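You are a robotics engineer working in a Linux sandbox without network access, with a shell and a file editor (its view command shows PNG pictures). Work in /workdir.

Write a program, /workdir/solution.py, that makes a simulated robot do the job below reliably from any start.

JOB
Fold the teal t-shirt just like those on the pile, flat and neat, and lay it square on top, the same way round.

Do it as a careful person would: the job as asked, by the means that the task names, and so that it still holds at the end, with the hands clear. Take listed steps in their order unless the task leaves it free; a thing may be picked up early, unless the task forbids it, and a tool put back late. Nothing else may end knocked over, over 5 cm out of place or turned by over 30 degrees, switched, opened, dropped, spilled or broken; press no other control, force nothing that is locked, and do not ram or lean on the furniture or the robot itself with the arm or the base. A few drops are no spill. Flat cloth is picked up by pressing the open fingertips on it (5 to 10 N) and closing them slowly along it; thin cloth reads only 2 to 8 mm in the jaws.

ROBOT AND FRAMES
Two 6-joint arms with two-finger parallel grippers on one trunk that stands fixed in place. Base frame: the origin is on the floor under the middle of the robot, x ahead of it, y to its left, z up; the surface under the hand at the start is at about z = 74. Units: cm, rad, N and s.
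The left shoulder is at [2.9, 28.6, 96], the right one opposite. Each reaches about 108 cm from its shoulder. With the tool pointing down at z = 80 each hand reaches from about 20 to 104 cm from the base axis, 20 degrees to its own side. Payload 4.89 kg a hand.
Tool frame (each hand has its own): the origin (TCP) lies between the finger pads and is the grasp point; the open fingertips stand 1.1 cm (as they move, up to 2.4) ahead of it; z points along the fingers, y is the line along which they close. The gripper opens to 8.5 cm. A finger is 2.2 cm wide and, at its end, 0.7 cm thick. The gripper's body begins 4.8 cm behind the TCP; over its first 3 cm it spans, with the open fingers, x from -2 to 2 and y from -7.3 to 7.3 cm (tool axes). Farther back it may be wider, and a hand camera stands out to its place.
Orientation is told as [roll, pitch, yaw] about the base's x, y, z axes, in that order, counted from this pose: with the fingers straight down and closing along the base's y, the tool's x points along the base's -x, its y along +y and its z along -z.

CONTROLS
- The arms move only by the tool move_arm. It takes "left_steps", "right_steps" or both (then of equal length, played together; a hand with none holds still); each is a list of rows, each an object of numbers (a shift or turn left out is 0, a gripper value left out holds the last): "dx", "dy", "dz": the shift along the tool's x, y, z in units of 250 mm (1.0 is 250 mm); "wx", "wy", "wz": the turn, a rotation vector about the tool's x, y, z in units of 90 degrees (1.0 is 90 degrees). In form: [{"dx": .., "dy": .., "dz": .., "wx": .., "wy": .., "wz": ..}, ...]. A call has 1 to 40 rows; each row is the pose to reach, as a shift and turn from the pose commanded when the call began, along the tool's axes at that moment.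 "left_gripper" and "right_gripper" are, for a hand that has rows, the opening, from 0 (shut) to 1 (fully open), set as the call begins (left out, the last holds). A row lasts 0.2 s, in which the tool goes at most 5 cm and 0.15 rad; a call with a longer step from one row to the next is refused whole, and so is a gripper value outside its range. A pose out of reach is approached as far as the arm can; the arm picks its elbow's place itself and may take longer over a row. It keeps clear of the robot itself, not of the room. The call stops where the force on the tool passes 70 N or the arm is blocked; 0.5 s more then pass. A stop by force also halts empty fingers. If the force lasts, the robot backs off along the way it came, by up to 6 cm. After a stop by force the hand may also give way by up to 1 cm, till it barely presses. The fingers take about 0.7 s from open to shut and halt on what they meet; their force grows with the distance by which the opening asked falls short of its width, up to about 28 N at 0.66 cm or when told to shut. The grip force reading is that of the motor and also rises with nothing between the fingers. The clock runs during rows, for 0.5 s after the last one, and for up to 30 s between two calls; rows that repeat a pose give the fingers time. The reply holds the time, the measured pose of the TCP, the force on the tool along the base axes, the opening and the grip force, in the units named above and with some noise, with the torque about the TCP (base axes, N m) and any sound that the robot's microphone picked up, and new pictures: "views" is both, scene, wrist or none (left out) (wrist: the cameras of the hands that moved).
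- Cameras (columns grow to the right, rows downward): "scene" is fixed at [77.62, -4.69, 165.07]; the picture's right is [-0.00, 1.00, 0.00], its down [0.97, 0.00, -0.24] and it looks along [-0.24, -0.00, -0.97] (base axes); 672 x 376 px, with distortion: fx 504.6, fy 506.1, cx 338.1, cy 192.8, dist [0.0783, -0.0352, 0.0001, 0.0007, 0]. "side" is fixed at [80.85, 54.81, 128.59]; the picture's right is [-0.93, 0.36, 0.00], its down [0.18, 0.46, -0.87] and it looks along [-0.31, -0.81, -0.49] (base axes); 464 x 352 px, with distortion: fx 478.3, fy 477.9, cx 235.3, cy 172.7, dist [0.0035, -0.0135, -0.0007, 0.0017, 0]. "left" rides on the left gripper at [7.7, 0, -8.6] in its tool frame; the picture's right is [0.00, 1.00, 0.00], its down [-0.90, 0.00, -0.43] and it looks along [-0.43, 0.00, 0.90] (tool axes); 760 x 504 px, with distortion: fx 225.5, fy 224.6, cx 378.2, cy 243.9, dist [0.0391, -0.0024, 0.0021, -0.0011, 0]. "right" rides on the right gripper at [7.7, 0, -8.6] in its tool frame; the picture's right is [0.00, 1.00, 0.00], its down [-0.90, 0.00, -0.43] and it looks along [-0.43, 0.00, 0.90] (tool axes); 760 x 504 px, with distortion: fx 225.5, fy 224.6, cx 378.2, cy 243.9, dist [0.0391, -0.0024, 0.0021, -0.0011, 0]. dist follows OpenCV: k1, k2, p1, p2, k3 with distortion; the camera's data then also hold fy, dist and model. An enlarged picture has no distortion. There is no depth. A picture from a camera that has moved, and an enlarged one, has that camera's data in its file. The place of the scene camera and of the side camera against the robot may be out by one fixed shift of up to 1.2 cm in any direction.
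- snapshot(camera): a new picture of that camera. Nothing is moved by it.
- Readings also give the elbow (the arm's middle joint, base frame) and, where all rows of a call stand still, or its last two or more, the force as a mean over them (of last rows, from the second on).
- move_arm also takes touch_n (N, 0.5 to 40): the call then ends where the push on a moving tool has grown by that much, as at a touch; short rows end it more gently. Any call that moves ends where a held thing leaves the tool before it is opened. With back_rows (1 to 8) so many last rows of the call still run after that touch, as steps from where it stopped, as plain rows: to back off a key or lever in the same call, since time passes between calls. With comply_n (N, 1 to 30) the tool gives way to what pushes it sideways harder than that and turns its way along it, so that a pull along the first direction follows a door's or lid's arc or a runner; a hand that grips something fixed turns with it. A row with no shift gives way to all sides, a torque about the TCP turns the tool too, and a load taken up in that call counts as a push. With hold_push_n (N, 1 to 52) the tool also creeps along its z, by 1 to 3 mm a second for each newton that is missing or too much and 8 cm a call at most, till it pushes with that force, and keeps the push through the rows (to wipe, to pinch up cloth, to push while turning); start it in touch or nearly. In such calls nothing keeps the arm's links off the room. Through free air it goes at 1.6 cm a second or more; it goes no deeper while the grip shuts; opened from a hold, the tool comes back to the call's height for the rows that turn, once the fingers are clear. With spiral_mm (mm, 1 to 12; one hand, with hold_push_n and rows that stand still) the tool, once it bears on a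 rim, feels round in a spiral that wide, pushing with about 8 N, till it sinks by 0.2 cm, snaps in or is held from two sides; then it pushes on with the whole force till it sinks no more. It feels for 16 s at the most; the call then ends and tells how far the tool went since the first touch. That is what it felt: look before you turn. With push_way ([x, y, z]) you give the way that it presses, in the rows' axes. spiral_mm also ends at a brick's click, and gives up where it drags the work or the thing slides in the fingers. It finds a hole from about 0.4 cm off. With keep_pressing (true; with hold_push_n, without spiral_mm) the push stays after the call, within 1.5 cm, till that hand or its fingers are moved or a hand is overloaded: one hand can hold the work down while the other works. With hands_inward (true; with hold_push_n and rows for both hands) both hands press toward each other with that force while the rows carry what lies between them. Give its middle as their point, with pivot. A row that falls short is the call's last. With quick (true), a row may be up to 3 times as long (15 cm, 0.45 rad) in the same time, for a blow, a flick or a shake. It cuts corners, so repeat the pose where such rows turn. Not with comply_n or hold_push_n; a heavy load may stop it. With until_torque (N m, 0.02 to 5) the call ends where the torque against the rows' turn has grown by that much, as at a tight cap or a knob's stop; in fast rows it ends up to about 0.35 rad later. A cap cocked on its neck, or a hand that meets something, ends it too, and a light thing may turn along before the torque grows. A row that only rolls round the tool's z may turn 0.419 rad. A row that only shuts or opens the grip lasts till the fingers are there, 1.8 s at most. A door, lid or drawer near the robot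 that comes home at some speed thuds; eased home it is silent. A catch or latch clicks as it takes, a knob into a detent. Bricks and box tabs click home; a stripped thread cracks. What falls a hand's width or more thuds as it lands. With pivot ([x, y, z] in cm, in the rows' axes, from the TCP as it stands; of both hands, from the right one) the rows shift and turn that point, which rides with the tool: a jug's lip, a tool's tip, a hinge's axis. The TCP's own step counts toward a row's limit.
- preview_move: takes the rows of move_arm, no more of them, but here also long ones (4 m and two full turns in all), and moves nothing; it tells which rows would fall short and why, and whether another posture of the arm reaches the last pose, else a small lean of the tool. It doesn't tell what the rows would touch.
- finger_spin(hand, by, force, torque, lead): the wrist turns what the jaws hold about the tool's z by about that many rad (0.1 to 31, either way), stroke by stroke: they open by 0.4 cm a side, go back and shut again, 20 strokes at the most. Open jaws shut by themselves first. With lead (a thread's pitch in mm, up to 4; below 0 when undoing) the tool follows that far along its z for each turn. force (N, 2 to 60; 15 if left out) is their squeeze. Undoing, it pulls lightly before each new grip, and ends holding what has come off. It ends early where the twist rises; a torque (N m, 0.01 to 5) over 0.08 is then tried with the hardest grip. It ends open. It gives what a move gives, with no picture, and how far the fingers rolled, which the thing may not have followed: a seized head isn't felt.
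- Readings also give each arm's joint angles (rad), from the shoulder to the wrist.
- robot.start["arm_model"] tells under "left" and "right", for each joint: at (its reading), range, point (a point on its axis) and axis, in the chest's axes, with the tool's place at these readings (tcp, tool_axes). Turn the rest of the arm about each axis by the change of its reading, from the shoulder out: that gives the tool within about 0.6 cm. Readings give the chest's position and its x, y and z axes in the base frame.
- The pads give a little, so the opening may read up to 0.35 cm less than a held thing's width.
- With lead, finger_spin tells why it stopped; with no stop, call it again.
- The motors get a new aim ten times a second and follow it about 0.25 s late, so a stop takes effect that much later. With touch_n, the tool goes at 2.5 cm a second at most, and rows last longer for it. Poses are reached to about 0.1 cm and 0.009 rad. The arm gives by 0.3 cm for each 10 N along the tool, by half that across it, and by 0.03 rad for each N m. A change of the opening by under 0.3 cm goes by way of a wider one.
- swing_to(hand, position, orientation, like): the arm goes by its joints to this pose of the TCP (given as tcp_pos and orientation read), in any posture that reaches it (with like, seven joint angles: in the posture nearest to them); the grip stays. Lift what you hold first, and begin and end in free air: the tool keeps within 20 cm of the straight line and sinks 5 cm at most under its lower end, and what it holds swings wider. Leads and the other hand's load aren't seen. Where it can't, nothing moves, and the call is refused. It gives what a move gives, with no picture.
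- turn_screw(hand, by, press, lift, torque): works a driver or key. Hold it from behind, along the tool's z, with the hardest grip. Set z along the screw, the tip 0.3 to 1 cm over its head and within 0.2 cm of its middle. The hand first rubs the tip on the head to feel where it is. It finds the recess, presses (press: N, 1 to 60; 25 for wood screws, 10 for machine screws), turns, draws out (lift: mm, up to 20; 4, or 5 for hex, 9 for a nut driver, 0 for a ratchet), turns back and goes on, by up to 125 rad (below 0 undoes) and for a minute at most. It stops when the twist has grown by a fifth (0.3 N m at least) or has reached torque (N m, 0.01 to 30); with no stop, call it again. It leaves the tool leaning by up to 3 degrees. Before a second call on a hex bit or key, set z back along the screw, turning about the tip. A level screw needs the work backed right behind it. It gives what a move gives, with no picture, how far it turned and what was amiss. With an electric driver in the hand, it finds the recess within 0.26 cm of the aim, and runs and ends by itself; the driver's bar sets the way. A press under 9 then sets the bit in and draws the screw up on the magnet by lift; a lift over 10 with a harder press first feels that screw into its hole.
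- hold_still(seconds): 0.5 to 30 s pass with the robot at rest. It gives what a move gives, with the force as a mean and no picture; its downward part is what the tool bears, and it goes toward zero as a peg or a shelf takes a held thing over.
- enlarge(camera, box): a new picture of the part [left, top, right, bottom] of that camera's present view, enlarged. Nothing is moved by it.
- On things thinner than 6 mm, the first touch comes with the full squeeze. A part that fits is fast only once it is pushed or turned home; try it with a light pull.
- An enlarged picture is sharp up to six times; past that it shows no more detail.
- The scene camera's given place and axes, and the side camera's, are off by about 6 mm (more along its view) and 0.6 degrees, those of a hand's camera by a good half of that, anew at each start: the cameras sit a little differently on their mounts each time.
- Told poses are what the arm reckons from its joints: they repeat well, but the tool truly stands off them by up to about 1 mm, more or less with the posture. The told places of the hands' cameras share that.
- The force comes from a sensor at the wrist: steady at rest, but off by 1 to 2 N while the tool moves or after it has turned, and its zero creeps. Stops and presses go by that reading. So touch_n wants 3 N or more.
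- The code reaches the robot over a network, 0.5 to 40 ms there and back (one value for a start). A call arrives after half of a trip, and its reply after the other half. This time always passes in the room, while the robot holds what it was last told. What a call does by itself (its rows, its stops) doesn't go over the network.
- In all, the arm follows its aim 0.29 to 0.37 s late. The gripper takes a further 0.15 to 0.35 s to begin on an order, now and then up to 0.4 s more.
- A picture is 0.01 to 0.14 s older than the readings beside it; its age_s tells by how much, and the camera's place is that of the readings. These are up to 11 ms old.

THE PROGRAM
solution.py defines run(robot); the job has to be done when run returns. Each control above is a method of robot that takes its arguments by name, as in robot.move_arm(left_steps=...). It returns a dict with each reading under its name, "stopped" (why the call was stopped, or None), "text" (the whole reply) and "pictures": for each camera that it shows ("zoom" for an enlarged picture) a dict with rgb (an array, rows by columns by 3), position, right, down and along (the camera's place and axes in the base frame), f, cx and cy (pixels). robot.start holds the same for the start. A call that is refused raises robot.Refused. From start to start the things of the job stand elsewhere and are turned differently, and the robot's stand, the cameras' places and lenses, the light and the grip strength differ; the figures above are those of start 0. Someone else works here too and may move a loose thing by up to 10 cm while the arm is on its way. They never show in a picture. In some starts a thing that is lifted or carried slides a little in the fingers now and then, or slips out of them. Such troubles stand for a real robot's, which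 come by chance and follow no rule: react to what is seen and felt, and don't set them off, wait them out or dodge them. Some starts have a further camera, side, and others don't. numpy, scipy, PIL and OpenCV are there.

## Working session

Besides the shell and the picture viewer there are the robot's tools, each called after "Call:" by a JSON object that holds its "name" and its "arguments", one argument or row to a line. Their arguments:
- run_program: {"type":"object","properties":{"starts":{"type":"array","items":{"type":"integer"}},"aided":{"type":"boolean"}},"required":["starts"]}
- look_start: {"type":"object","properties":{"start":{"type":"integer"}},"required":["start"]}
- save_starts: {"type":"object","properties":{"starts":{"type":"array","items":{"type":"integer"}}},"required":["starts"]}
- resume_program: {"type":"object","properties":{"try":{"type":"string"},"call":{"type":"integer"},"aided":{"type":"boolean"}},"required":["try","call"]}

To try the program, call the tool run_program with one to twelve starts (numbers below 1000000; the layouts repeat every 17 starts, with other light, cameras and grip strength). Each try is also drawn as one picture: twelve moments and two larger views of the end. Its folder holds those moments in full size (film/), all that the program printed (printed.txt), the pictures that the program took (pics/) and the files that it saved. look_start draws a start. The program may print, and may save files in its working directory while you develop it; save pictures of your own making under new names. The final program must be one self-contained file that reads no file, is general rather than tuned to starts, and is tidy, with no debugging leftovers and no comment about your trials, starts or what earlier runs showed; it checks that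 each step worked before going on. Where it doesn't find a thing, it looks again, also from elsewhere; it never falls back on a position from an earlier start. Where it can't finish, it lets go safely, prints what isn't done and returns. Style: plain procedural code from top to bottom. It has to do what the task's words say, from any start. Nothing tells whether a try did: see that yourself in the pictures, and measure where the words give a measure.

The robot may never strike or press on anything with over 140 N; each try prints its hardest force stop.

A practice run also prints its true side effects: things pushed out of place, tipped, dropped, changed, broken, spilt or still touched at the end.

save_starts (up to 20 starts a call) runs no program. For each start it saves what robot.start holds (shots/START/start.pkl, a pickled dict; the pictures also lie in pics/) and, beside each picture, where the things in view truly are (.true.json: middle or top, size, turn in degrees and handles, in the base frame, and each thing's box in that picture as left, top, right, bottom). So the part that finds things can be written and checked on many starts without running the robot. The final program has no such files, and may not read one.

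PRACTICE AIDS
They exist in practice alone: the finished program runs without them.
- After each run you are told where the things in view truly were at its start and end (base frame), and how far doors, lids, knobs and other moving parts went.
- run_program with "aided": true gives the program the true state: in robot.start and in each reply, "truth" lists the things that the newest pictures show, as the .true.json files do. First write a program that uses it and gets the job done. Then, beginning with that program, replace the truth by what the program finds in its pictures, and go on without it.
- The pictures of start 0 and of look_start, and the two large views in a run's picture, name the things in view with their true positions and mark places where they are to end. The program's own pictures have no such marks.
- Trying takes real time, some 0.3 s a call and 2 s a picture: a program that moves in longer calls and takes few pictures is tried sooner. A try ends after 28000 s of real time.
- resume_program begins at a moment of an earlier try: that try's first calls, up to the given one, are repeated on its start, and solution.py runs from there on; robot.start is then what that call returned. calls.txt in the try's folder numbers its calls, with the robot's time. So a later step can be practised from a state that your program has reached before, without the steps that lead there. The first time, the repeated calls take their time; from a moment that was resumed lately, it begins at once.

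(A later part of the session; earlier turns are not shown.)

Call:
{"name": "run_program", "arguments": {
  "starts": [85,86,87,88,90,91,92,94,97,98,99,100],
  "aided": true
}}

```text
start 85: the program ran to its end; ended at 424 s after 149 calls; force stops 0; side effects: none; picture: runs/027_start85/film.png
truly, at the start (base frame, cm): teal t-shirt middle [74.3, -4.2, 76.2], its own corners (two of the hem, then the upper outer ends) [[79.4, -3.5, 74.5], [77.6, -4.4, 74.2], [70.5, 1.5, 74.1], [82.7, -12.0, 74.1]], the middle of its top edge [69.5, -8.6, 74.2], 23% lying open; folded teal t-shirt middle [74.4, 35.5, 77.1], turned -89.0 degrees; folded teal t-shirt middle [75.4, 35.8, 75.0], turned -92.0 degrees
truly, at the end (base frame, cm): teal t-shirt middle [71.9, 35.9, 79.4], its own corners (two of the hem, then the upper outer ends) [[82.0, 41.7, 79.5], [80.8, 33.1, 79.6], [74.9, 31.3, 79.5], [74.8, 40.4, 79.8]], the middle of its top edge [83.0, 35.9, 78.5], 27% lying open; folded teal t-shirt middle [74.4, 35.5, 77.1], turned -89.0 degrees; folded teal t-shirt middle [75.4, 35.8, 75.0], turned -92.0 degrees; shirt basket middle [75.5, -49.2, 77.0], turned -93.0 degrees
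Done: the shirt lies folded on the pile.

start 86: the program ran to its end; ended at 647 s after 252 calls; force stops 0; side effects: none; picture: runs/027_start86/film.png
truly, at the start (base frame, cm): teal t-shirt middle [69.3, 5.8, 76.2], its own corners (two of the hem, then the upper outer ends) [[74.4, 6.5, 74.5], [72.6, 5.6, 74.2], [65.5, 11.5, 74.1], [77.7, -2.0, 74.1]], the middle of its top edge [64.5, 1.4, 74.2], 23% lying open; folded teal t-shirt middle [80.0, 44.5, 77.1], turned -68.0 degrees; folded teal t-shirt middle [80.8, 45.3, 75.0], turned -71.0 degrees; shirt basket middle [72.2, -39.6, 77.0], turned -80.0 degrees
truly, at the end (base frame, cm): teal t-shirt middle [78.9, 44.8, 79.2], its own corners (two of the hem, then the upper outer ends) [[82.8, 55.1, 78.6], [87.3, 43.5, 79.4], [81.6, 46.9, 78.6], [84.6, 44.2, 79.8]], the middle of its top edge [90.2, 49.7, 78.2], 31% lying open; shirt basket middle [72.2, -39.6, 77.0], turned -80.0 degrees
Done: the shirt lies folded on the pile.

start 87: the program ran to its end; ended at 389 s after 136 calls; force stops 0; side effects: none; picture: runs/027_start87/film.png
truly, at the start (base frame, cm): teal t-shirt middle [69.3, 0.8, 76.2], its own corners (two of the hem, then the upper outer ends) [[74.4, 1.5, 74.5], [72.6, 0.6, 74.2], [65.5, 6.5, 74.1], [77.7, -7.0, 74.1]], the middle of its top edge [64.5, -3.6, 74.2], 23% lying open; folded teal t-shirt middle [61.9, 40.0, 77.1], turned -78.0 degrees; folded teal t-shirt middle [63.0, 41.2, 75.0], turned -81.0 degrees; shirt basket middle [74.1, -41.8, 77.0], turned -86.0 degrees
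truly, at the end (base frame, cm): teal t-shirt middle [48.4, -0.3, 74.6], its own corners (two of the hem, then the upper outer ends) [[71.3, 14.2, 75.2], [68.9, -15.8, 74.1], [40.3, -19.4, 74.2], [38.1, 14.0, 74.1]], the middle of its top edge [29.0, 0.0, 74.2], 89% lying open; folded teal t-shirt middle [61.9, 40.0, 77.1], turned -78.0 degrees; folded teal t-shirt middle [63.0, 41.2, 75.0], turned -81.0 degrees; shirt basket middle [74.1, -41.8, 77.0], turned -86.0 degrees
Not done: the shirt could not be spread flat, so it is neither folded nor stacked.

start 88: the program ran to its end; ended at 244 s after 90 calls; force stops 0; side effects: none; picture: runs/027_start88/film.png
truly, at the start (base frame, cm): teal t-shirt middle [69.3, -4.2, 76.2], its own corners (two of the hem, then the upper outer ends) [[74.4, -3.5, 74.5], [72.6, -4.4, 74.2], [65.5, 1.5, 74.1], [77.7, -12.0, 74.1]], the middle of its top edge [64.5, -8.6, 74.2], 23% lying open; folded teal t-shirt middle [72.1, 29.9, 77.1], turned -121.0 degrees; folded teal t-shirt middle [73.0, 30.1, 75.0], turned -124.0 degrees; shirt basket middle [77.4, -48.1, 77.0], turned -110.0 degrees
truly, at the end (base frame, cm): teal t-shirt middle [70.8, 30.8, 79.4], its own corners (two of the hem, then the upper outer ends) [[82.4, 32.3, 78.8], [75.6, 24.0, 79.0], [73.4, 24.3, 79.1], [72.9, 26.3, 80.2]], the middle of its top edge [80.9, 24.8, 78.3], 30% lying open; folded teal t-shirt middle [72.0, 29.8, 77.1], turned -122.0 degrees; folded teal t-shirt middle [72.8, 30.1, 75.0], turned -124.0 degrees
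Done: the shirt lies folded on the pile.

start 90: the program ran to its end; ended at 544 s after 195 calls; force stops 0; side effects: none; picture: runs/027_start90/film.png
truly, at the start (base frame, cm): teal t-shirt middle [69.3, 5.8, 76.2], its own corners (two of the hem, then the upper outer ends) [[74.4, 6.5, 74.5], [72.6, 5.6, 74.2], [65.5, 11.5, 74.1], [77.7, -2.0, 74.1]], the middle of its top edge [64.5, 1.4, 74.2], 23% lying open; folded teal t-shirt middle [68.2, 44.6, 77.1], turned -87.0 degrees; folded teal t-shirt middle [69.3, 45.2, 75.0], turned -89.0 degrees; shirt basket middle [69.6, -44.5, 77.0], turned -92.0 degrees
truly, at the end (base frame, cm): teal t-shirt middle [44.0, -0.1, 74.7], its own corners (two of the hem, then the upper outer ends) [[46.9, -8.3, 74.6], [32.4, -20.2, 76.4], [64.6, -8.8, 74.1], [35.9, 22.2, 75.5]], the middle of its top edge [55.0, 14.7, 74.2], 64% lying open; folded teal t-shirt middle [68.2, 44.5, 77.1], turned -87.0 degrees; folded teal t-shirt middle [69.3, 45.1, 75.0], turned -89.0 degrees; shirt basket middle [69.6, -44.5, 77.0], turned -92.0 degrees
Not done: the shirt could not be spread flat, so it is neither folded nor stacked.

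start 91: the program ran to its end; ended at 314 s after 162 calls; force stops 0; side effects: none; picture: runs/027_start91/film.png
truly, at the start (base frame, cm): teal t-shirt middle [69.3, 5.8, 76.2], its own corners (two of the hem, then the upper outer ends) [[74.4, 6.5, 74.5], [72.6, 5.6, 74.2], [65.5, 11.5, 74.1], [77.7, -2.0, 74.1]], the middle of its top edge [64.5, 1.4, 74.2], 23% lying open; folded teal t-shirt middle [63.2, 35.1, 77.1], turned -81.0 degrees; folded teal t-shirt middle [64.3, 36.3, 75.0], turned -83.0 degrees; shirt basket middle [74.6, -36.7, 77.0], turned -66.0 degrees
truly, at the end (base frame, cm): teal t-shirt middle [45.4, -1.3, 74.5], its own corners (two of the hem, then the upper outer ends) [[56.2, 21.7, 74.2], [29.1, 17.7, 74.9], [39.8, -15.3, 75.4], [52.2, -8.1, 74.1]], the middle of its top edge [49.1, -20.2, 74.2], 77% lying open; folded teal t-shirt middle [63.2, 35.1, 77.1], turned -81.0 degrees; folded teal t-shirt middle [64.3, 36.3, 75.0], turned -83.0 degrees; shirt basket middle [74.6, -36.7, 77.0], turned -66.0 degrees
Not done: the shirt could not be spread flat, so it is neither folded nor stacked.

start 92: the program ran to its end; ended at 579 s after 213 calls; force stops 0; side effects: none; picture: runs/027_start92/film.png
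truly, at the start (base frame, cm): teal t-shirt middle [74.3, 5.8, 76.2], its own corners (two of the hem, then the upper outer ends) [[79.4, 6.5, 74.5], [77.6, 5.6, 74.2], [70.5, 11.5, 74.1], [82.7, -2.0, 74.1]], the middle of its top edge [69.5, 1.4, 74.2], 23% lying open; folded teal t-shirt middle [66.6, 40.9, 77.1], turned -114.0 degrees; folded teal t-shirt middle [67.5, 41.3, 75.0], turned -117.0 degrees; shirt basket middle [74.9, -41.3, 77.0], turned -82.0 degrees
truly, at the end (base frame, cm): teal t-shirt middle [64.4, 42.0, 79.5], its own corners (two of the hem, then the upper outer ends) [[73.3, 43.0, 78.6], [69.9, 32.7, 78.6], [62.6, 41.4, 78.6], [68.0, 44.2, 79.3]], the middle of its top edge [74.3, 35.9, 78.3], 28% lying open; folded teal t-shirt middle [66.5, 40.9, 77.1], turned -114.0 degrees; folded teal t-shirt middle [67.4, 41.3, 75.0], turned -117.0 degrees; shirt basket middle [74.9, -41.3, 77.0], turned -82.0 degrees
Done: the shirt lies folded on the pile.

start 94: the program ran to its end; ended at 537 s after 195 calls; force stops 1, the hardest at 70 N; side effects: none; picture: runs/027_start94/film.png
truly, at the start (base frame, cm): teal t-shirt middle [69.3, 5.8, 76.2], its own corners (two of the hem, then the upper outer ends) [[74.4, 6.5, 74.5], [72.6, 5.6, 74.2], [65.5, 11.5, 74.1], [77.7, -2.0, 74.1]], the middle of its top edge [64.5, 1.4, 74.2], 23% lying open; folded teal t-shirt middle [77.8, 37.1, 77.1], turned -110.0 degrees; shirt basket middle [72.6, -37.9, 77.0], turned -70.0 degrees; folded teal t-shirt middle [78.7, 37.4, 75.0], turned -113.0 degrees
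truly, at the end (base frame, cm): teal t-shirt middle [43.2, 15.5, 76.2], its own corners (two of the hem, then the upper outer ends) [[51.5, 11.3, 74.5], [30.2, 30.0, 75.0], [57.0, 15.3, 74.1], [45.7, 10.6, 80.5]], the middle of its top edge [48.7, 12.6, 75.6], 24% lying open; shirt basket middle [72.6, -37.9, 77.0], turned -70.0 degrees; folded teal t-shirt middle [77.8, 37.1, 77.1], turned -110.0 degrees; folded teal t-shirt middle [78.7, 37.4, 75.0], turned -113.0 degrees
Not done: the shirt could not be spread flat, so it is neither folded nor stacked.

start 97: the program ran to its end; ended at 310 s after 114 calls; force stops 0; side effects: none; picture: runs/027_start97/film.png
truly, at the start (base frame, cm): teal t-shirt middle [69.3, 0.8, 76.2], its own corners (two of the hem, then the upper outer ends) [[74.4, 1.5, 74.5], [72.6, 0.6, 74.2], [65.5, 6.5, 74.1], [77.7, -7.0, 74.1]], the middle of its top edge [64.5, -3.6, 74.2], 23% lying open; folded teal t-shirt middle [70.5, 28.4, 77.1], turned -73.0 degrees; folded teal t-shirt middle [71.5, 29.5, 75.0], turned -75.0 degrees
truly, at the end (base frame, cm): teal t-shirt middle [80.3, 33.5, 79.8], its own corners (two of the hem, then the upper outer ends) [[76.3, 40.5, 74.8], [82.2, 25.1, 78.4], [78.7, 28.0, 79.9], [78.0, 34.0, 79.7]], the middle of its top edge [81.6, 33.5, 74.2], 17% lying open; folded teal t-shirt middle [70.5, 28.4, 77.1], turned -73.0 degrees; folded teal t-shirt middle [71.5, 29.5, 75.0], turned -75.0 degrees
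Not done: the shirt could not be spread flat, so it is neither folded nor stacked.

start 98: the program ran to its end; ended at 420 s after 162 calls; force stops 0; side effects: none; picture: runs/027_start98/film.png
truly, at the start (base frame, cm): teal t-shirt middle [69.3, 5.8, 76.2], its own corners (two of the hem, then the upper outer ends) [[74.4, 6.5, 74.5], [72.6, 5.6, 74.2], [65.5, 11.5, 74.1], [77.7, -2.0, 74.1]], the middle of its top edge [64.5, 1.4, 74.2], 23% lying open; folded teal t-shirt middle [60.9, 33.8, 77.1], turned -105.0 degrees; folded teal t-shirt middle [61.8, 33.8, 75.0], turned -107.0 degrees; shirt basket middle [78.9, -39.3, 77.0], turned -81.0 degrees
truly, at the end (base frame, cm): teal t-shirt middle [59.2, 33.9, 79.4], its own corners (two of the hem, then the upper outer ends) [[68.2, 37.4, 78.8], [64.5, 28.7, 79.7], [61.8, 32.4, 78.6], [61.7, 33.0, 80.5]], the middle of its top edge [70.7, 31.8, 78.3], 30% lying open; folded teal t-shirt middle [60.9, 33.8, 77.1], turned -105.0 degrees; folded teal t-shirt middle [61.8, 33.8, 75.0], turned -107.0 degrees; shirt basket middle [78.9, -39.3, 77.0], turned -81.0 degrees
Done: the shirt lies folded on the pile.

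start 99: the program ran to its end; ended at 565 s after 220 calls; force stops 0; side effects: none; picture: runs/027_start99/film.png
truly, at the start (base frame, cm): teal t-shirt middle [69.3, 5.8, 76.2], its own corners (two of the hem, then the upper outer ends) [[74.4, 6.5, 74.5], [72.6, 5.6, 74.2], [65.5, 11.5, 74.1], [77.7, -2.0, 74.1]], the middle of its top edge [64.5, 1.4, 74.2], 23% lying open; folded teal t-shirt middle [57.2, 50.2, 77.1], turned -90.0 degrees; folded teal t-shirt middle [58.2, 50.5, 75.0], turned -93.0 degrees
truly, at the end (base frame, cm): teal t-shirt middle [55.2, 50.5, 79.3], its own corners (two of the hem, then the upper outer ends) [[62.8, 57.3, 78.8], [63.1, 45.9, 78.9], [59.1, 53.5, 78.6], [57.4, 50.7, 79.0]], the middle of its top edge [67.4, 49.0, 78.3], 31% lying open; folded teal t-shirt middle [57.2, 50.1, 77.1], turned -90.0 degrees; folded teal t-shirt middle [58.2, 50.4, 75.0], turned -93.0 degrees
Done: the shirt lies folded on the pile.

start 100: the program ran to its end; ended at 507 s after 192 calls; force stops 0; side effects: none; picture: runs/027_start100/film.png
truly, at the start (base frame, cm): teal t-shirt middle [69.3, 5.8, 76.2], its own corners (two of the hem, then the upper outer ends) [[74.4, 6.5, 74.5], [72.6, 5.6, 74.2], [65.5, 11.5, 74.1], [77.7, -2.0, 74.1]], the middle of its top edge [64.5, 1.4, 74.2], 23% lying open; folded teal t-shirt middle [57.3, 48.7, 77.1], turned -100.0 degrees; folded teal t-shirt middle [58.3, 48.5, 75.0], turned -103.0 degrees; shirt basket middle [70.7, -39.8, 77.0], turned -75.0 degrees
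truly, at the end (base frame, cm): teal t-shirt middle [55.6, 49.9, 79.3], its own corners (two of the hem, then the upper outer ends) [[64.3, 54.8, 78.5], [61.4, 43.3, 79.3], [59.5, 50.7, 78.9], [61.8, 51.9, 78.8]], the middle of its top edge [68.0, 46.4, 78.3], 32% lying open; folded teal t-shirt middle [57.3, 48.7, 77.1], turned -100.0 degrees; folded teal t-shirt middle [58.3, 48.5, 75.0], turned -103.0 degrees; shirt basket middle [70.7, -39.8, 77.0], turned -75.0 degrees
Done: the shirt lies folded on the pile.
```

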